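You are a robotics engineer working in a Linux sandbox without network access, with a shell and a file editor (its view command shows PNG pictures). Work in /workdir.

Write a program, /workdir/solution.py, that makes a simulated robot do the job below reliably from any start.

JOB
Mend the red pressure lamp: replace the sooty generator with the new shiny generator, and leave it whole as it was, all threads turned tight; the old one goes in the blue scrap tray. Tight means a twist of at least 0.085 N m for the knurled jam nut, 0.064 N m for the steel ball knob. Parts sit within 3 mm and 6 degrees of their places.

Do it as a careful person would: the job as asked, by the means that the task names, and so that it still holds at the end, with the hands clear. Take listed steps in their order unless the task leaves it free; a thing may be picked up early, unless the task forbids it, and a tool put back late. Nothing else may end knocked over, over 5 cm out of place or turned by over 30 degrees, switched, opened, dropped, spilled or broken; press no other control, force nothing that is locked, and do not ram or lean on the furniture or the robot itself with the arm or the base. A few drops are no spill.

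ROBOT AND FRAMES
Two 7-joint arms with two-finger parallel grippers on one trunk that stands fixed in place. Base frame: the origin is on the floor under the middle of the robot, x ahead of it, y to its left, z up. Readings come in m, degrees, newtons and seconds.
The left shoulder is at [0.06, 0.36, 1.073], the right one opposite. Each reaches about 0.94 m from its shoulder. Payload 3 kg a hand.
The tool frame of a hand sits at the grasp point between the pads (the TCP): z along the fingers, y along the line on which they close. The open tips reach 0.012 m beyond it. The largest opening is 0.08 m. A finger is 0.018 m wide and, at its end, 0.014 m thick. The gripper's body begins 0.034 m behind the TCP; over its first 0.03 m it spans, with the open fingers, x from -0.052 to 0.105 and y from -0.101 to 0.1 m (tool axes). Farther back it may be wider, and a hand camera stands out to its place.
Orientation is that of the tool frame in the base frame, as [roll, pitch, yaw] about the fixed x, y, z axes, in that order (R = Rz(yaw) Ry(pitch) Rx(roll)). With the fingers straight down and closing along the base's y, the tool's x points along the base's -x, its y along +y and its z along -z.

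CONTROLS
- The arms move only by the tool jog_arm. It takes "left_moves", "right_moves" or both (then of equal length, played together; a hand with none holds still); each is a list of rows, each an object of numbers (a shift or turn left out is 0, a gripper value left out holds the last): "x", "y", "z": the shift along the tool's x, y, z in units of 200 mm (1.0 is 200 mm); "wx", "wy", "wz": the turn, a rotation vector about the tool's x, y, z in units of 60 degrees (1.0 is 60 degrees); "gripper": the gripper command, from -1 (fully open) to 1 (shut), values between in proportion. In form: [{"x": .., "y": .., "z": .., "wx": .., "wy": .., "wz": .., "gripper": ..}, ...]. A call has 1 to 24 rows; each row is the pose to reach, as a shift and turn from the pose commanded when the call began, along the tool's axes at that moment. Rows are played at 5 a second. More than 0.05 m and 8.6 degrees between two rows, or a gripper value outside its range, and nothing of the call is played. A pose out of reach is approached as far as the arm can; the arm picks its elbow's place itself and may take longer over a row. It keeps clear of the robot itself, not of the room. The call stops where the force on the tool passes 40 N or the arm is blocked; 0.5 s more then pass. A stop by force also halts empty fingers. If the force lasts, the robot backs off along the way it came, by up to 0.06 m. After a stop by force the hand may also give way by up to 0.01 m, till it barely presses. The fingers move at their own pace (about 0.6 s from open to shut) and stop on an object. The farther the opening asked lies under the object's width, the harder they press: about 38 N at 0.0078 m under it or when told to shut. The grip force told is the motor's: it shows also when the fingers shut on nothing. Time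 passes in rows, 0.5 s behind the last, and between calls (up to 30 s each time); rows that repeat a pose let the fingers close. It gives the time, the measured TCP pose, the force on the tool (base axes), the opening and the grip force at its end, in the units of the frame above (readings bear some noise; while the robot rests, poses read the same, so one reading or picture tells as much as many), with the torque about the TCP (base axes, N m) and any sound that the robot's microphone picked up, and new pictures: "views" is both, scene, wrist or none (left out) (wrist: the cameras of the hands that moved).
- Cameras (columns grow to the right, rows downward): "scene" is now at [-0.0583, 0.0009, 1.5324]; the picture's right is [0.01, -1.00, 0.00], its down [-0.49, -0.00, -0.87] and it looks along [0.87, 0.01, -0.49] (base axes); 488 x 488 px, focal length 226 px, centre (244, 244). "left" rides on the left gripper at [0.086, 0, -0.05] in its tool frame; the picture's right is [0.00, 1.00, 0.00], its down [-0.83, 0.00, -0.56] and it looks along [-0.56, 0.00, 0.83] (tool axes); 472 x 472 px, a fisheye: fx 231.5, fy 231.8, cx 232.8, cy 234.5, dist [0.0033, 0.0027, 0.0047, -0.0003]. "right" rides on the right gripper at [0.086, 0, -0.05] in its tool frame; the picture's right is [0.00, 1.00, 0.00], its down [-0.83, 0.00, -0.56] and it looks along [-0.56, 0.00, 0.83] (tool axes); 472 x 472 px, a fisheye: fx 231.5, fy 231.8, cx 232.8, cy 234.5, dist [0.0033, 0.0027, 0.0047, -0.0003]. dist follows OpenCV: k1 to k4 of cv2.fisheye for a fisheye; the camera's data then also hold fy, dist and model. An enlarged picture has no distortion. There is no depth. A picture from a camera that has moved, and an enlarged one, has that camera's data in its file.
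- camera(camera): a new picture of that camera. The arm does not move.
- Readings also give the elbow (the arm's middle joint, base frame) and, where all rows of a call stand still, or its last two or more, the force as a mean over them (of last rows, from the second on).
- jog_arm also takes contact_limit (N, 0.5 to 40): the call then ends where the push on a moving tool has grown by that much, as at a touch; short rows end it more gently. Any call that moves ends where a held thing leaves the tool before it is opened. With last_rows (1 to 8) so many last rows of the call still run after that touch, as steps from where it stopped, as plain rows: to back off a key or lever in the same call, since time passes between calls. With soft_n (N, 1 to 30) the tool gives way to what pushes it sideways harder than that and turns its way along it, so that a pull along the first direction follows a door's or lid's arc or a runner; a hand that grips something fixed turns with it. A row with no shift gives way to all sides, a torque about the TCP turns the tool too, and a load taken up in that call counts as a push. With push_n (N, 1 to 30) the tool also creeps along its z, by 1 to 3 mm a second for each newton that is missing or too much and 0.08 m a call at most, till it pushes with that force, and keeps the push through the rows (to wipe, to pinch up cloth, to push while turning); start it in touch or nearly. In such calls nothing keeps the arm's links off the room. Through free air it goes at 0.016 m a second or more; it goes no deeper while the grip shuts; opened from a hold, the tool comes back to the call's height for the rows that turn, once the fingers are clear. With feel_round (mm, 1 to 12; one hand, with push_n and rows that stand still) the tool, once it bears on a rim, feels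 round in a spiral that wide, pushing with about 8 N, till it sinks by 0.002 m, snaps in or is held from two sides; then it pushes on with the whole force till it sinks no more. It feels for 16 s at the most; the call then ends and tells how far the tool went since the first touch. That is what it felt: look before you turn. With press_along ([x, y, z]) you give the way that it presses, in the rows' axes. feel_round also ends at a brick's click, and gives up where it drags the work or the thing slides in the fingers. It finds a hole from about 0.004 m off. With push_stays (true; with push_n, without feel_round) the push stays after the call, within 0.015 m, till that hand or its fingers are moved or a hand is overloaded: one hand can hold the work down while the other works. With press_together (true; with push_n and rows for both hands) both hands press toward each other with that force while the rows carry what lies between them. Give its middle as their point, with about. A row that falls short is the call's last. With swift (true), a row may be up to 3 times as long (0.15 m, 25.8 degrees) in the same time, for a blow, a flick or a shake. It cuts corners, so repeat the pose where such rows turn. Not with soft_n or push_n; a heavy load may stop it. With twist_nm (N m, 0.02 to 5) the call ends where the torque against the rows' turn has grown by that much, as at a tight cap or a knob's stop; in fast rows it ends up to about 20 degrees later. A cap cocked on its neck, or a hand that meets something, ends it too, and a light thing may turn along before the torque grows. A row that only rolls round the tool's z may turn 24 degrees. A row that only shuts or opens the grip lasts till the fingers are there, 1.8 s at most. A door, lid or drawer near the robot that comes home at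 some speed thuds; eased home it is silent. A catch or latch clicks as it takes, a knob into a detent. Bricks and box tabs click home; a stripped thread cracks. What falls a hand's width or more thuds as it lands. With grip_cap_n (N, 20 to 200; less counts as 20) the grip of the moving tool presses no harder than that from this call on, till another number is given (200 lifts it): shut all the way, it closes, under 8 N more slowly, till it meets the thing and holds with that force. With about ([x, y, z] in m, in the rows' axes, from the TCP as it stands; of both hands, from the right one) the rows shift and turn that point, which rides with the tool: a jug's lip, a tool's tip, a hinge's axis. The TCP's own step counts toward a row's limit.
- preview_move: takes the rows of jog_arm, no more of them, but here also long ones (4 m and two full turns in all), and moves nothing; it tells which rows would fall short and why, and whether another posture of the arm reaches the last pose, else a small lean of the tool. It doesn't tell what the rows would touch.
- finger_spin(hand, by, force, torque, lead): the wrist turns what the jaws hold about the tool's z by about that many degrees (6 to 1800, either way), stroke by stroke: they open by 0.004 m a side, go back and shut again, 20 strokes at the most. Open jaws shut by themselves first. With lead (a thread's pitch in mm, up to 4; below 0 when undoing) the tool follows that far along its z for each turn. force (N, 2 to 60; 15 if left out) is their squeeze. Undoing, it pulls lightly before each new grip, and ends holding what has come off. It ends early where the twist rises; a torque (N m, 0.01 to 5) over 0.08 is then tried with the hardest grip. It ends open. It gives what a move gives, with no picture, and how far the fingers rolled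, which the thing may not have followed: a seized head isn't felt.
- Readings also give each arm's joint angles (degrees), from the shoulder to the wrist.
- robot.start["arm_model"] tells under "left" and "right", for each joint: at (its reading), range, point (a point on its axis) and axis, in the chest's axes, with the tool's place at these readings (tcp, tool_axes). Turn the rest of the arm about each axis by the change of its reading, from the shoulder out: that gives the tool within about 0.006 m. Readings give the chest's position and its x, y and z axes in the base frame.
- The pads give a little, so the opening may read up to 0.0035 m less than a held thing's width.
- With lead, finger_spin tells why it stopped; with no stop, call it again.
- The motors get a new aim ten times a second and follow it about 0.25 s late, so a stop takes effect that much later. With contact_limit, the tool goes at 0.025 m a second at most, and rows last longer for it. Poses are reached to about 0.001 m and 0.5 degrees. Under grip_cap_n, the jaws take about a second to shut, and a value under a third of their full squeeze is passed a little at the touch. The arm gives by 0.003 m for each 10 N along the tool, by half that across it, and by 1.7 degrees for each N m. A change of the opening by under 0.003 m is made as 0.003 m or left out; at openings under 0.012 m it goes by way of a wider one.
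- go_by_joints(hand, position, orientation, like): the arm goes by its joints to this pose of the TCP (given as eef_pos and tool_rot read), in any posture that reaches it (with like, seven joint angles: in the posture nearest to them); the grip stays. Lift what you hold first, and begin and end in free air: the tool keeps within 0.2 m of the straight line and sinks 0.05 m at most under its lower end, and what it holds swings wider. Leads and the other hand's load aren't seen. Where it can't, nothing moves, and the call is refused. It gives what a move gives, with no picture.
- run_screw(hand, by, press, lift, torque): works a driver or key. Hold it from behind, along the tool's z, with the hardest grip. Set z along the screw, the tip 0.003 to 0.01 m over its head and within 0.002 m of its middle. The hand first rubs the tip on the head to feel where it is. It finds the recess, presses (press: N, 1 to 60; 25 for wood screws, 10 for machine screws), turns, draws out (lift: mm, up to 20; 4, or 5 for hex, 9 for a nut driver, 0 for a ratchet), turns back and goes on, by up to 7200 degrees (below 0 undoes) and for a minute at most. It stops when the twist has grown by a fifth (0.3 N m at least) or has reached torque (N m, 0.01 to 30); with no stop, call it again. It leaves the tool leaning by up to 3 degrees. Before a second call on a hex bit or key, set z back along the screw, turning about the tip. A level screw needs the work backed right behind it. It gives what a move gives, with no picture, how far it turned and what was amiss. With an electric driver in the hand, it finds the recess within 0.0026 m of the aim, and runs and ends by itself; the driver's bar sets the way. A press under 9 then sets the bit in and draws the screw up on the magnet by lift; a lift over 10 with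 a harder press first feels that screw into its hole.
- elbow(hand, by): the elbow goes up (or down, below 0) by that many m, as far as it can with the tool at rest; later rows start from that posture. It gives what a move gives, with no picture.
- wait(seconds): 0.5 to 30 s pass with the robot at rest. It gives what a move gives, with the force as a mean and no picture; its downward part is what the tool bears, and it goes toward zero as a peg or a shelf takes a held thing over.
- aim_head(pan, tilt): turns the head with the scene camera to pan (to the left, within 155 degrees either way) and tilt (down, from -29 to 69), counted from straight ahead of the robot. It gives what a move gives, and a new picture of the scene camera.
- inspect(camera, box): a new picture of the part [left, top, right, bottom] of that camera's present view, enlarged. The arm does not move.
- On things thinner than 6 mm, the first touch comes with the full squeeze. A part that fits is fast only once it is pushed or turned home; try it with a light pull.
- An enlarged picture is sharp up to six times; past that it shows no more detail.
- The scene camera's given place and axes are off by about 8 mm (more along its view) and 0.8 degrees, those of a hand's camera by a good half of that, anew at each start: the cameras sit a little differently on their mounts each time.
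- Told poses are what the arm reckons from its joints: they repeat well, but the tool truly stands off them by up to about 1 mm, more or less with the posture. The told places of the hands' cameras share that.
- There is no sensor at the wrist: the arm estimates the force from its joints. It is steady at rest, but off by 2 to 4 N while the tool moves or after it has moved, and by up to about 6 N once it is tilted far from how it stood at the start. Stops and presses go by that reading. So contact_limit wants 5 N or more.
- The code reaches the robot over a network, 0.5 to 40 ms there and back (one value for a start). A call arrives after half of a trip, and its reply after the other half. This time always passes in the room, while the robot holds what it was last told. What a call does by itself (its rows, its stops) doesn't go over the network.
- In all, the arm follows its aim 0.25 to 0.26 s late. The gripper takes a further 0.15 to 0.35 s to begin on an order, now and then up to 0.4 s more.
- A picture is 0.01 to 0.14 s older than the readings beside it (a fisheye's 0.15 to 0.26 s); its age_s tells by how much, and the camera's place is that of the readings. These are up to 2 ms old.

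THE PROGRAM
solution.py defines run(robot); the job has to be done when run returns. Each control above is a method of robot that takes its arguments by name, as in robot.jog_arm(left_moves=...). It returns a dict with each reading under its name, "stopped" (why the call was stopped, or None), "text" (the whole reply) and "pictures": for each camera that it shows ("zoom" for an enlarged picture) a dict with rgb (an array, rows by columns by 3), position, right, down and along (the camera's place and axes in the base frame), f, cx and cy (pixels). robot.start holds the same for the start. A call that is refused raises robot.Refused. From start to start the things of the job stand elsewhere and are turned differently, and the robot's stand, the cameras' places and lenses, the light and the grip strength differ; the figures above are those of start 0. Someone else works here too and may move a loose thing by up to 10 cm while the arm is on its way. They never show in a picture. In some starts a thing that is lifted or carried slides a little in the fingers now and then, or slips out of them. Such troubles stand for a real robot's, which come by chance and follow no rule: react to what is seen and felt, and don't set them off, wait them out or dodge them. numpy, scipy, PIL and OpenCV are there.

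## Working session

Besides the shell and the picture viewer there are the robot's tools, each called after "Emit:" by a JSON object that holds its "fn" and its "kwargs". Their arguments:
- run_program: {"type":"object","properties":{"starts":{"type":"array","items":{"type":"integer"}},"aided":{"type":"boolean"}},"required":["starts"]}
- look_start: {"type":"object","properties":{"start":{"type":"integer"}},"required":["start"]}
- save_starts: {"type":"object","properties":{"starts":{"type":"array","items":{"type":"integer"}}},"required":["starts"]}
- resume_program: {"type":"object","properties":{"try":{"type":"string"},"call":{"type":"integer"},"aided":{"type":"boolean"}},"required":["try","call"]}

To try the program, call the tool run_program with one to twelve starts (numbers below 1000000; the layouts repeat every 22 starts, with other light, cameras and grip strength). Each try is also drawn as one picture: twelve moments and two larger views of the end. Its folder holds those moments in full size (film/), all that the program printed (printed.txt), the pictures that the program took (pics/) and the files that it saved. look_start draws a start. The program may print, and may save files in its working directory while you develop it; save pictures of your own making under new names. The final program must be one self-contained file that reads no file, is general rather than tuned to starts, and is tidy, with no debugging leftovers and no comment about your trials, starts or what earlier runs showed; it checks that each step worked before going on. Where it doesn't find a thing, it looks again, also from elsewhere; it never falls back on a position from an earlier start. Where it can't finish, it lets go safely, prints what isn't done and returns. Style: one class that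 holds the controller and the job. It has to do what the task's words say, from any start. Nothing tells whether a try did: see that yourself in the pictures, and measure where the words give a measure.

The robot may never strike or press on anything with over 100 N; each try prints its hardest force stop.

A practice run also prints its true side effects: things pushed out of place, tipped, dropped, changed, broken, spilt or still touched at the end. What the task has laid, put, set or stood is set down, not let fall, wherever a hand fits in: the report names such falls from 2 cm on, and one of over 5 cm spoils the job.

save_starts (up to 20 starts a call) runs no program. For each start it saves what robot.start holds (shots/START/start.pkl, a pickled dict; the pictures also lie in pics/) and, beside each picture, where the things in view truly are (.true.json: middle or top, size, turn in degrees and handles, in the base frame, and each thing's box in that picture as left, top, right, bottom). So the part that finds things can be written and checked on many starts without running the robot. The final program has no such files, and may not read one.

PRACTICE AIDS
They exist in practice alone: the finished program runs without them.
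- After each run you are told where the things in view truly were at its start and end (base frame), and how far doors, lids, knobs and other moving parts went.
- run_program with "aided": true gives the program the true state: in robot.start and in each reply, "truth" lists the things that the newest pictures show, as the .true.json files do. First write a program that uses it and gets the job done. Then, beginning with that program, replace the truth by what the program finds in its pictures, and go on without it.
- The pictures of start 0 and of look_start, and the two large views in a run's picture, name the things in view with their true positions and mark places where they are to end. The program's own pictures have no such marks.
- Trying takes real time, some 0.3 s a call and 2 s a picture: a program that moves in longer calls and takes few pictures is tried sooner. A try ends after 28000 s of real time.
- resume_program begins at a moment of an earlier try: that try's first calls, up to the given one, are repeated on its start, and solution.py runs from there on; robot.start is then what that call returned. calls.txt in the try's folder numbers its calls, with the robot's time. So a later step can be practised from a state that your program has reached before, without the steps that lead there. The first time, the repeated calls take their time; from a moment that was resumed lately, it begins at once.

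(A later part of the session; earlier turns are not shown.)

```bash
cd /workdir; ls; ls runs | tail -30; wc -l dev/aided.py; ls tools dev
```

```text
__pycache__
dev
lib.py
pics
runs
shots
solution.py
start0
tools
022_start2
023_start2
024_start2
025_start2
026_start2
027_start2
028_start2
029_start2
030_start2
031_start2
032_start2
033_start2
034_start2
035_start2
036_start2
037_start16
037_start7
038_start2
039_start0
039_start1
039_start10
039_start11
039_start12
039_start14
039_start3
039_start4
039_start5
039_start6
039_start8
039_start9
413 dev/aided.py
dev:
__pycache__
aided.py

tools:
mont.py
ortho.py
```

```bash
cd /workdir; cat dev/aided.py
```

```text
import numpy as np
from scipy.spatial.transform import Rotation

UP = np.array([0., 0., 1.])
SHOULDER = {'left': np.array([.06, .36, 1.073]), 'right': np.array([.06, -.36, 1.073])}
CAM = np.array([.086, 0, -.05])


def turned(axis, degrees):
    return Rotation.from_rotvec(np.multiply(axis, degrees), degrees=True).as_matrix()


def toward(degrees):
    return np.array([np.cos(np.radians(degrees)), np.sin(np.radians(degrees)), 0.])


def attitude(yaw, tilt):
    return turned(UP, yaw) @ turned([0, -1, 0], tilt) @ np.diag([-1., 1, -1])


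def wrap(a):
    return (a + 180) % 360 - 180


def stretch(hand, p, R):
    w = p - .207 * R[:, 2] - SHOULDER[hand]
    a = w @ R[:, 2]
    return np.hypot(np.linalg.norm(w - a * R[:, 2]) - .088, a)


def leaned(hand, p, R):
    axis = np.cross(p - SHOULDER[hand], UP)
    axis /= np.linalg.norm(axis)
    for lean in np.arange(0, 50, .25):
        Q = turned(axis, lean) @ R
        if stretch(hand, p, Q) <= .7135:
            break
    return Q


class Trouble(Exception):
    pass


class Job:
    def __init__(s, robot):
        s.robot, s.now = robot, robot.start
        s.T = {}; s.busy = None; s.log = []; s.tag = ''; s.n = 0
        s.aim = {h: [wrap(s.heading(h)), 0] for h in SHOULDER}
        s.note(robot.start)
        s.n = 0

    def note(s, r):
        for t in r.get('truth', []):
            o = s.T.get(t['name'])
            k = 'centre' if 'centre' in t else 'top'
            if o and k in o and k in t and t['name'] != s.busy and 'mantle' not in t['name'] and np.linalg.norm(np.subtract(o[k], t[k])) > .006:
                print('   CHANGED', s.n, t['name'], o[k], '->', t[k], o.get('yaw'), t.get('yaw'), t.get('tilt'))
            s.T[t['name']] = t

    def call(s, name, **k):
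        r = getattr(s.robot, name)(**k)
        s.n += 1
        if 'left_eef_pos' in r:
            s.now = r
        if name in ('camera', 'inspect'):
            s.note(r)
            s.log.append(dict(tag=s.tag, kind=name, cam=k['camera'], n=s.n, now={a: b for a, b in s.now.items() if a not in ('pictures', 'truth', 'arm_model')}, truth=r['truth'], T=dict(s.T)))
            s.tag = ''
        for l in r['text'].split('\n'):
            if 'heard' in l or 'reach' in l or 'left the' in l:
                print('      !!', s.n, l)
        if r['stopped'] and 'as much as' not in r['stopped']:
            print('      !! stopped', s.n, r['stopped'])
        return r

    def pose(s, h='left'):
        return np.array(s.now[h + '_eef_pos']), Rotation.from_euler('xyz', s.now[h + '_tool_rot'], degrees=True).as_matrix()

    def heading(s, h):
        y = s.pose(h)[1][:, 1]
        return np.degrees(np.arctan2(-y[0], y[1]))

    def show(s, tag, h='left'):
        r = s.now
        print(s.n, tag, 't', r['time_s'], r[h + '_eef_pos'], 'F', r[h + '_ft_force'], 'op', r[h + '_opening'], r[h + '_gripper_force'], 'q', np.round(r[h + '_joint angles']).astype(int).tolist())

    def move(s, to=None, yaw=None, tilt=None, h='left', w=None, step=.04, turn=8, **guard):
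        to = s.pose(h)[0] if to is None else np.array(to, float)
        last = s.aim[h][0]
        s.aim[h] = [last if yaw is None else yaw, s.aim[h][1] if tilt is None else tilt]
        yaw = s.aim[h][0]
        while True:
            p0, R0 = s.pose(h)
            last += wrap(s.heading(h) - last)
            swing = yaw - last
            rest = Rotation.from_matrix(turned(UP, -swing) @ attitude(*s.aim[h]) @ R0.T).as_rotvec(degrees=True)
            n = int(max(np.linalg.norm(to - p0) / step, np.hypot(swing, np.linalg.norm(rest)) / turn)) + 1
            while True:
                P = [p0 + (to - p0) * i / n for i in range(min(n, 24) + 1)]
                Q = [R0] + [leaned(h, P[i], turned(UP, swing * i / n) @ turned(rest, i / n) @ R0) for i in range(1, len(P))]
                if max(Rotation.from_matrix(a.T @ b).magnitude() for a, b in zip(Q, Q[1:])) < np.radians(8.5):
                    break
                n += 1
            rows = []
            for p, R in zip(P[1:], Q[1:]):
                v = [*(R0.T @ (p - p0) / .2), *(Rotation.from_matrix(R0.T @ R).as_rotvec(degrees=True) / 60)]
                rows.append(dict(zip(('x', 'y', 'z', 'wx', 'wy', 'wz'), map(float, v))))
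                if w is not None:
                    rows[-1]['gripper'] = 1 - w / .04
            r = s.call('jog_arm', **{h + '_moves': rows}, **guard)
            last += swing * len(rows) / n
            if r['stopped']:
                if not guard or 'as much as' not in r['stopped']:
                    print(r['text'])
                    raise Trouble('stopped: ' + r['stopped'])
                return False
            if n <= 24:
                e = np.linalg.norm(s.pose(h)[0] - to)
                if e > .004:
                    s.show('SHORT %.4f' % e, h)
                return True

    def grip(s, w, h='left', **k):
        s.call('jog_arm', **{h + '_moves': [{'gripper': 1 - w / .04}]}, **k)
        return s.now[h + '_opening']

    def look(s, point, size, tag, h='left'):
        s.call('wait', seconds=.5)
        c = s.robot.start['pictures'][h]
        p, R = s.pose(h)
        axes = np.array([[0, 1, 0], [-.829, 0, -.559], [-.559, 0, .829]])
        v = axes @ (R.T @ (point - p) - CAM)
        r = np.hypot(v[0], v[1])
        u = np.array([c['cx'], c['cy']]) + c['f'] * np.arctan2(r, v[2]) * v[:2] / r
        hs = np.clip(c['f'] * size / 2 / np.linalg.norm(v), 35, 230)
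        u = np.clip(u, hs, 472 - hs)
        s.tag = tag
        r = s.call('inspect', camera=h, box=[int(x) for x in (*(u - hs), *(u + hs))])
        return r

    def foot(s, name):
        t = s.T[name]
        p = np.array([*t['centre'][:2], t['foot_top_z'][0]])
        if 'burner' in name:
            p += .0127 * toward(t['yaw'] + 90)
        return p

    def tell(s, name, h='left'):
        t = s.T[name]
        print('      ', name, t['centre'], t['yaw'], t.get('tilt'), t['foot_top_z'], 'foot-tcp', np.round((s.foot(name) - s.pose(h)[0]) * 1000, 1))

    def lamp(s, size=.16):
        s.look(s.L + .12 * UP, size, 'lamp')
        t = s.T.get('red lamp fount')
        if t:
            s.L[:2] = t['centre'][:2]
            s.turn = t['yaw'] + 90
            s.G = s.L + .027 * toward(180 + s.turn)
            print('       lamp', s.L, s.turn, t.get('tilt'))

    def take(s, name, rise, yaw, tilt, w, cap, hover=.04, side=np.zeros(3), size=.1, lift=None):
        at = s.foot(name) + rise * UP + side
        s.move([*at[:2], max(s.pose()[0][2], at[2] + hover)], yaw, tilt, w=w)
        s.move(at + hover * UP)
        s.look(s.foot(name) + rise / 2 * UP, size, 'take ' + name)
        s.tell(name)
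        new = s.foot(name) + rise * UP + side
        if np.linalg.norm(new - at) > .005:
            print('MOVED', name, new - at)
        at = new
        s.move(at + hover / 2 * UP)
        if not s.move(at, contact_limit=7):
            s.show('EARLY CONTACT')
        s.move(at)
        s.busy = name
        if cap:
            s.grip(0, grip_cap_n=cap)
            s.show('grip ' + name)
        return at

    def held(s, name, size=.08, h='left'):
        s.look(s.foot(name) * 0 + s.pose(h)[0] + s.off[name], size, 'held ' + name, h)
        s.tell(name, h)
        s.show('held', h)
        if s.now[h + '_opening'] < .002:
            raise Trouble('lost ' + name)
        return s.foot(name) - s.pose(h)[0]

    def set_down(s, name, foot, w, fast=.02, slack=.003, size=.1):
        off = s.held(name, size)
        at = foot - off
        s.move([*at[:2], s.pose()[0][2]])
        s.move(at + fast * UP, step=.02, contact_limit=8) if fast > .02 else s.move(at + fast * UP, step=.02)
        off = s.held(name, size)
        at = foot - off; before = s.pose()[0]
        s.move(at + .008 * UP, contact_limit=6, step=.004)
        if s.move(at - slack * UP, contact_limit=5, step=.002):
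            print('NO CONTACT')
        s.show('set %s dz %.1f' % (name, 1000 * (s.pose()[0] - at)[2]))
        if s.pose()[0][2] - at[2] > .004:
            s.look(foot, .1, 'stuck')
            s.tell(name)
            raise Trouble('stuck ' + name)
        if w:
            s.grip(w)
        s.T[name] = dict(s.T[name], centre=list(np.array(s.T[name]['centre']) + s.pose()[0] - before))
        s.busy = None

    def up(s, z, h='left', **k):
        s.move([*s.pose(h)[0][:2], s.B[2] + z], h=h, **k)

    def spin(s, by, **k):
        q = s.now['left_joint angles'][6]
        r = s.call('finger_spin', hand='left', by=by, lead=float(np.sign(by)), **k)
        s.aim['left'][0] += s.now['left_joint angles'][6] - q
        s.aim['left'][0] += wrap(s.heading('left') - s.aim['left'][0])
        s.show('spin %s' % r.get('fingers rolled'))
        return r['stopped']

    def twist(s, step, n, press=.007):
        p, R = s.pose(); rows = []
        for d, a in [(press / 2, 0), (press, 0), (press, 0)] + [(press, -step * (i + 1)) for i in range(n)] + [(press, -step * n), (0, -step * n)]:
            rows.append(dict(zip(('x', 'y', 'z', 'wx', 'wy', 'wz'), map(float, [*(R.T @ (-d * UP) / .2), *(R.T @ UP * a / 60)]))))
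        a = s.heading('left')
        r = s.call('jog_arm', left_moves=rows, twist_nm=.25)
        s.show('turned %.1f' % wrap(s.heading('left') - a))
        s.aim['left'][0] += wrap(s.heading('left') - s.aim['left'][0])
        return r['stopped']

    def run(s):
        KN, HO, GL, BU, CU, NU, OLD, NEW = 'steel ball knob', 'red enamel hood', 'dusty glass globe', 'tarnished burner', 'preheater cup', 'knurled jam nut', 'sooty generator', 'shiny generator'
        s.off = {KN: -.005 * UP, HO: -.01 * UP, GL: -.03 * UP, BU: -.07 * UP, CU: -.01 * UP, NU: -.005 * UP, OLD: -.02 * UP, NEW: -.03 * UP}
        s.L = s.foot(KN); s.L[2] = .832
        s.B = B = s.L.copy(); s.turn = 0; s.G = s.L + [-.027, 0, 0]
        home = np.array([.5, -.3, 1.15])
        s.move(home, 40, 30, 'right'); s.show('home', 'right')
        s.move([.55, .15, 1.30], 0, 15); s.call('wait', seconds=.5); s.tag = 'overview'; s.call('camera', camera='left')
        H = B + .235 * UP
        for yaw, tilt, off in ((70, 0, [0, 0, .08]), (0, 20, [0, 0, .09]), (0, 0, [-.02, 0, .085]), (-90, 0, [0, 0, .08]), (-180, -45, [-.05, 0, .10]), (-120, -45, [-.03, -.03, .11]), (-150, -20, [-.06, -.03, .14])):
            s.move(H + off, yaw, tilt); s.look(H, .17, 'calib'); s.tag = 'calibfull'; s.call('camera', camera='left')
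        s.look(s.pose()[0], .125, 'fingers'); s.grip(.012); s.look(s.pose()[0], .06, 'fingers'); s.grip(.04)
        s.move(B + [-.03, 0, .33], -90, 0)
        # knob
        s.move(B + [0, 0, .32], 0, 0)
        s.take(KN, .015, 0, 0, .04, None, .03, size=.15)
        for i in range(3):
            if s.spin(-1080): break
        s.up(.31, step=.005)
        s.move(B + [-.015, .13, .31], -90)
        s.set_down(KN, B + [-.015, .13, 0], .04)
        s.up(.32)
        # hood
        s.take(HO, .044, -45, 0, .08, 25, .045, size=.16)
        s.up(.275, step=.005); s.up(.328, step=.02)
        s.move(B + [-.047, .22, .328], -70)
        s.set_down(HO, B + [-.047, .22, 0], .08, size=.16)
        s.up(.32)
        # globe
        s.move(B + [-.03, 0, .33], -70); s.lamp()
        s.take(GL, .098, 40 - 180, -45, .012, 30, .06, .0475 * toward(130), .16)
        s.up(.385, step=.015)
        s.move(B + [.055, .16, .385] + .0475 * toward(120), 30 - 180)
        s.set_down(GL, B + [.055, .16, 0], .014, fast=.04, size=.2)
        s.up(.16, step=.015); s.look(B + [.055, .16, .03], .13, 'block'); s.up(.33)
        # burner
        s.move(B + [-.03, .05, .33], -90, 0); s.move(B + [0, 0, .31], 0, 0, w=.02); s.lamp()
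        s.take(BU, .131, s.turn, 0, .02, 200, .05, size=.16)
        P = s.L + turned(UP, s.turn) @ [-.014, -.037, .130]
        s.move(P - .08 * toward(40) + .025 * UP, 40, 60, 'right', w=0); s.show('', 'right')
        s.move(P + .009 * UP, h='right', contact_limit=7)
        s.move(P - .006 * UP, h='right', contact_limit=5, step=.002); s.show('touch', 'right')
        s.move(s.pose('right')[0] - .003 * UP, h='right'); s.show('press', 'right')
        s.move(s.pose()[0] + .012 * UP, step=.002); s.show('popped')
        s.up(.272, step=.005)
        s.move(P + .015 * UP, h='right'); s.move(P - .08 * toward(40) + .025 * UP, h='right'); s.move(home, 40, 30, 'right')
        s.held(BU, .12)
        s.move(s.L + [.03, .03, .272], step=.02)
        s.move(B + [.055, .16, .272], 0, step=.02)
        s.set_down(BU, B + [.055, .16, .003], .02, fast=.05, size=.12)
        s.up(.24)
        # cup
        s.move(s.G + .24 * UP, s.turn, w=.038); s.lamp()
        s.take(CU, .020, s.turn, 0, .038, 20, .06)
        s.up(.235, step=.01)
        C = s.L + .028 * toward(s.turn) + .115 * UP
        s.move(C + .12 * UP)
        s.set_down(CU, C, .036)
        s.up(.245)
        # nut off
        s.move(s.G + [-.03, 0, .245], -100); s.move(s.G + [-.02, -.01, .235], -150, -45, w=.034); s.lamp()
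        s.take(NU, .022, -190, -45, .031, None, .07)
        at = s.pose()[0]; at[:2] = s.G[:2]
        for i in range(22):
            s.grip(0, grip_cap_n=20)
            at[2] += .00025
            s.move(at, -118, turn=7.3)
            if i % 7 == 0: s.show('stroke %d' % i)
            s.grip(.031)
            s.move(at, -190, turn=8.3)
        s.move(yaw=-160); s.lamp(); s.tell(NU)
        s.move(s.foot(NU) + .024 * UP); s.grip(0, grip_cap_n=30)
        s.move(s.pose()[0] + .008 * UP, step=.002, contact_limit=6)
        s.up(.233, step=.01)
        s.move(B + [-.09, .11, .233], -180)
        s.set_down(NU, B + [-.09, .11, 0], .032, fast=.03)
        s.up(.09); s.move(B + [-.08, .11, .26]); s.move(B + [-.06, .04, .28], -150); s.lamp()
        s.move(B + [-.13, .15, .32])
        # old generator
        s.move(s.G - .07 * toward(50) + .2 * UP, 50, 60, 'right', w=.03)
        s.move(s.G - .03 * toward(50) + .175 * UP, 50, 70, 'right'); s.show('', 'right')
        s.look(s.G + .16 * UP, .12, 'old', 'right')
        s.busy = OLD; s.move(s.G + .172 * UP, h='right'); s.grip(0, 'right', grip_cap_n=30); s.show('grip old', 'right')
        s.up(.2, 'right', step=.005)
        s.held(OLD, .12, 'right')
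        s.move(s.G - .13 * toward(60) + .22 * UP, h='right')
        s.move(B + [-.08, -.19, .24], 40, 0, 'right'); s.show('over', 'right')
        s.note(s.call('camera', camera='right'))
        t = s.T['scrap']; T = np.array(t['top']); print('tray', t)
        yaw = 30 + (t['yaw'] - 30 + 90) % 180 - 90
        s.move(T + .15 * UP, yaw, -12, 'right'); s.show('lay', 'right')
        s.note(s.call('camera', camera='right'))
        t = s.T['scrap']; T = np.array(t['top']); print('tray', t)
        s.held(OLD, .12, 'right')
        T[:2] -= (np.array(s.T[OLD]['centre']) - s.pose('right')[0])[:2]
        s.move(T + .05 * UP, h='right', contact_limit=8)
        s.move(T + .008 * UP, h='right', contact_limit=5, step=.002); s.show('laid', 'right')
        s.held(OLD, .12, 'right')
        s.grip(.02, 'right'); s.up(.2, 'right'); s.note(s.call('camera', camera='right')); s.tell(OLD, 'right')
        s.move(home, 40, 30, 'right')
        # new generator
        s.move(B + [-.05, 0, .28], -90, 0); s.move(B + [-.05, -.1, .24], 60, 0); s.note(s.call('camera', camera='left'))
        s.take(NEW, .061, 60, 0, .024, 30, .04)
        s.up(.09, step=.005); s.up(.21)
        s.move(s.G + .21 * UP); s.lamp()
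        s.set_down(NEW, s.G + .116 * UP, .02)
        s.up(.25)
        # nut on
        s.move(B + [-.09, .11, .26], -100); s.move(None, -180, -45); s.note(s.call('camera', camera='left'))
        s.take(NU, .024, -180, -45, .034, 30, .05)
        s.up(.24, step=.02)
        s.move(s.G + .24 * UP, -118); s.lamp()
        s.set_down(NU, s.G + .1215 * UP, None, fast=.06)
        at = s.pose()[0]; at[:2] = s.G[:2]
        stops = 0
        for i in range(30):
            if i:
                s.grip(0, grip_cap_n=20 if i < 18 else 200)
            at[2] -= .00025
            if i < 18:
                s.move(at - .0007 * UP, -190, turn=7.3)
            else:
                if s.twist(3.1, 19):
                    stops = 2 if s.twist(1.5, 8) else 0
            if i % 6 == 0 or i >= 18: s.show('stroke %d' % i)
            s.grip(.031)
            if stops >= 2: break
            if i == 2: at[2] = B[2] + .143
            s.move(at, -118, turn=8.3)
        s.up(.24); s.move(yaw=-150); s.lamp(); s.tell(NU)
        # cup on
        s.move(s.L + .25 * UP, -90, 0); s.move(yaw=s.turn); s.lamp()
        s.take(CU, .020, s.turn, 0, .036, 20, .05)
        s.up(.235, step=.01); s.move(s.G + .235 * UP)
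        s.set_down(CU, s.G + .146 * UP, .036, fast=.045)
        s.up(.25, w=.036)
        # burner on
        s.move(B + [.055, .16, .25], 0); s.note(s.call('camera', camera='left'))
        s.take(BU, .131, s.T[BU]['yaw'] + 90, 0, .022, 200, .045, size=.14)
        s.up(.273, step=.015)
        s.move(s.L + [.03, .03, .273], s.turn, step=.02); s.move(s.L + .273 * UP); s.lamp()
        s.set_down(BU, s.L + .1143 * UP, None, size=.12)
        for i in range(3):
            r = s.call('jog_arm', left_moves=[{'x': 0}] * 14, push_n=26); s.show('push')
            if 'snap' in r['text']: break
        s.grip(.02)
        s.call('jog_arm', left_moves=[{'z': -.2}, {'z': -.3}]); s.up(.32); s.lamp(); s.tell(BU)
        # globe on
        s.move(B + [.0, .16, .33], -90); s.move(None, -150, -45); s.note(s.call('camera', camera='left'))
        s.take(GL, .098, -150, -45, .012, 30, .06, .0475 * toward(120), .16)
        s.up(.385, step=.015)
        s.move(s.L + .385 * UP + .0475 * toward(130 + s.turn), -140 + s.turn); s.lamp(.2)
        s.set_down(GL, s.L + .113 * UP, .012, fast=.05, size=.2)
        s.up(.25, step=.01); s.up(.33)
        # hood on
        s.move(B + [-.047, .22, .33], -70, 0, w=.08); s.note(s.call('camera', camera='left'))
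        s.take(HO, .044, -70, 0, .08, 25, .045, size=.16)
        s.up(.328, step=.02); s.move(B + [-.03, .1, .33], -45 + s.turn); s.lamp(.25); s.move(s.L + .328 * UP)
        s.set_down(HO, s.L + .206 * UP, .08, fast=.03, size=.16)
        s.up(.32)
        # knob on
        s.move(B + [-.015, .13, .32], -90, w=.04); s.note(s.call('camera', camera='left'))
        s.take(KN, .015, -90, 0, .04, 25, .04)
        s.up(.305, step=.02); s.move(s.L + .305 * UP, 0); s.lamp()
        s.set_down(KN, s.L + .266 * UP, None, fast=.012)
        for i in range(4):
            if s.spin(1080, torque=.1): break
        s.look(s.L + .27 * UP, .1, 'end'); s.tell(KN)
        s.up(.33); s.move(B + [-.15, .1, .4])


def run(robot):
    j = Job(robot)
    try:
        j.run()
    except Trouble as e:
        print('TROUBLE', e)
        j.show('end'); j.show('end', 'right')
        for c in ('left', 'right', 'scene'):
            j.call('camera', camera=c)
    finally:
        import pickle
        pickle.dump(j.log, open('log.pkl', 'wb'))
```

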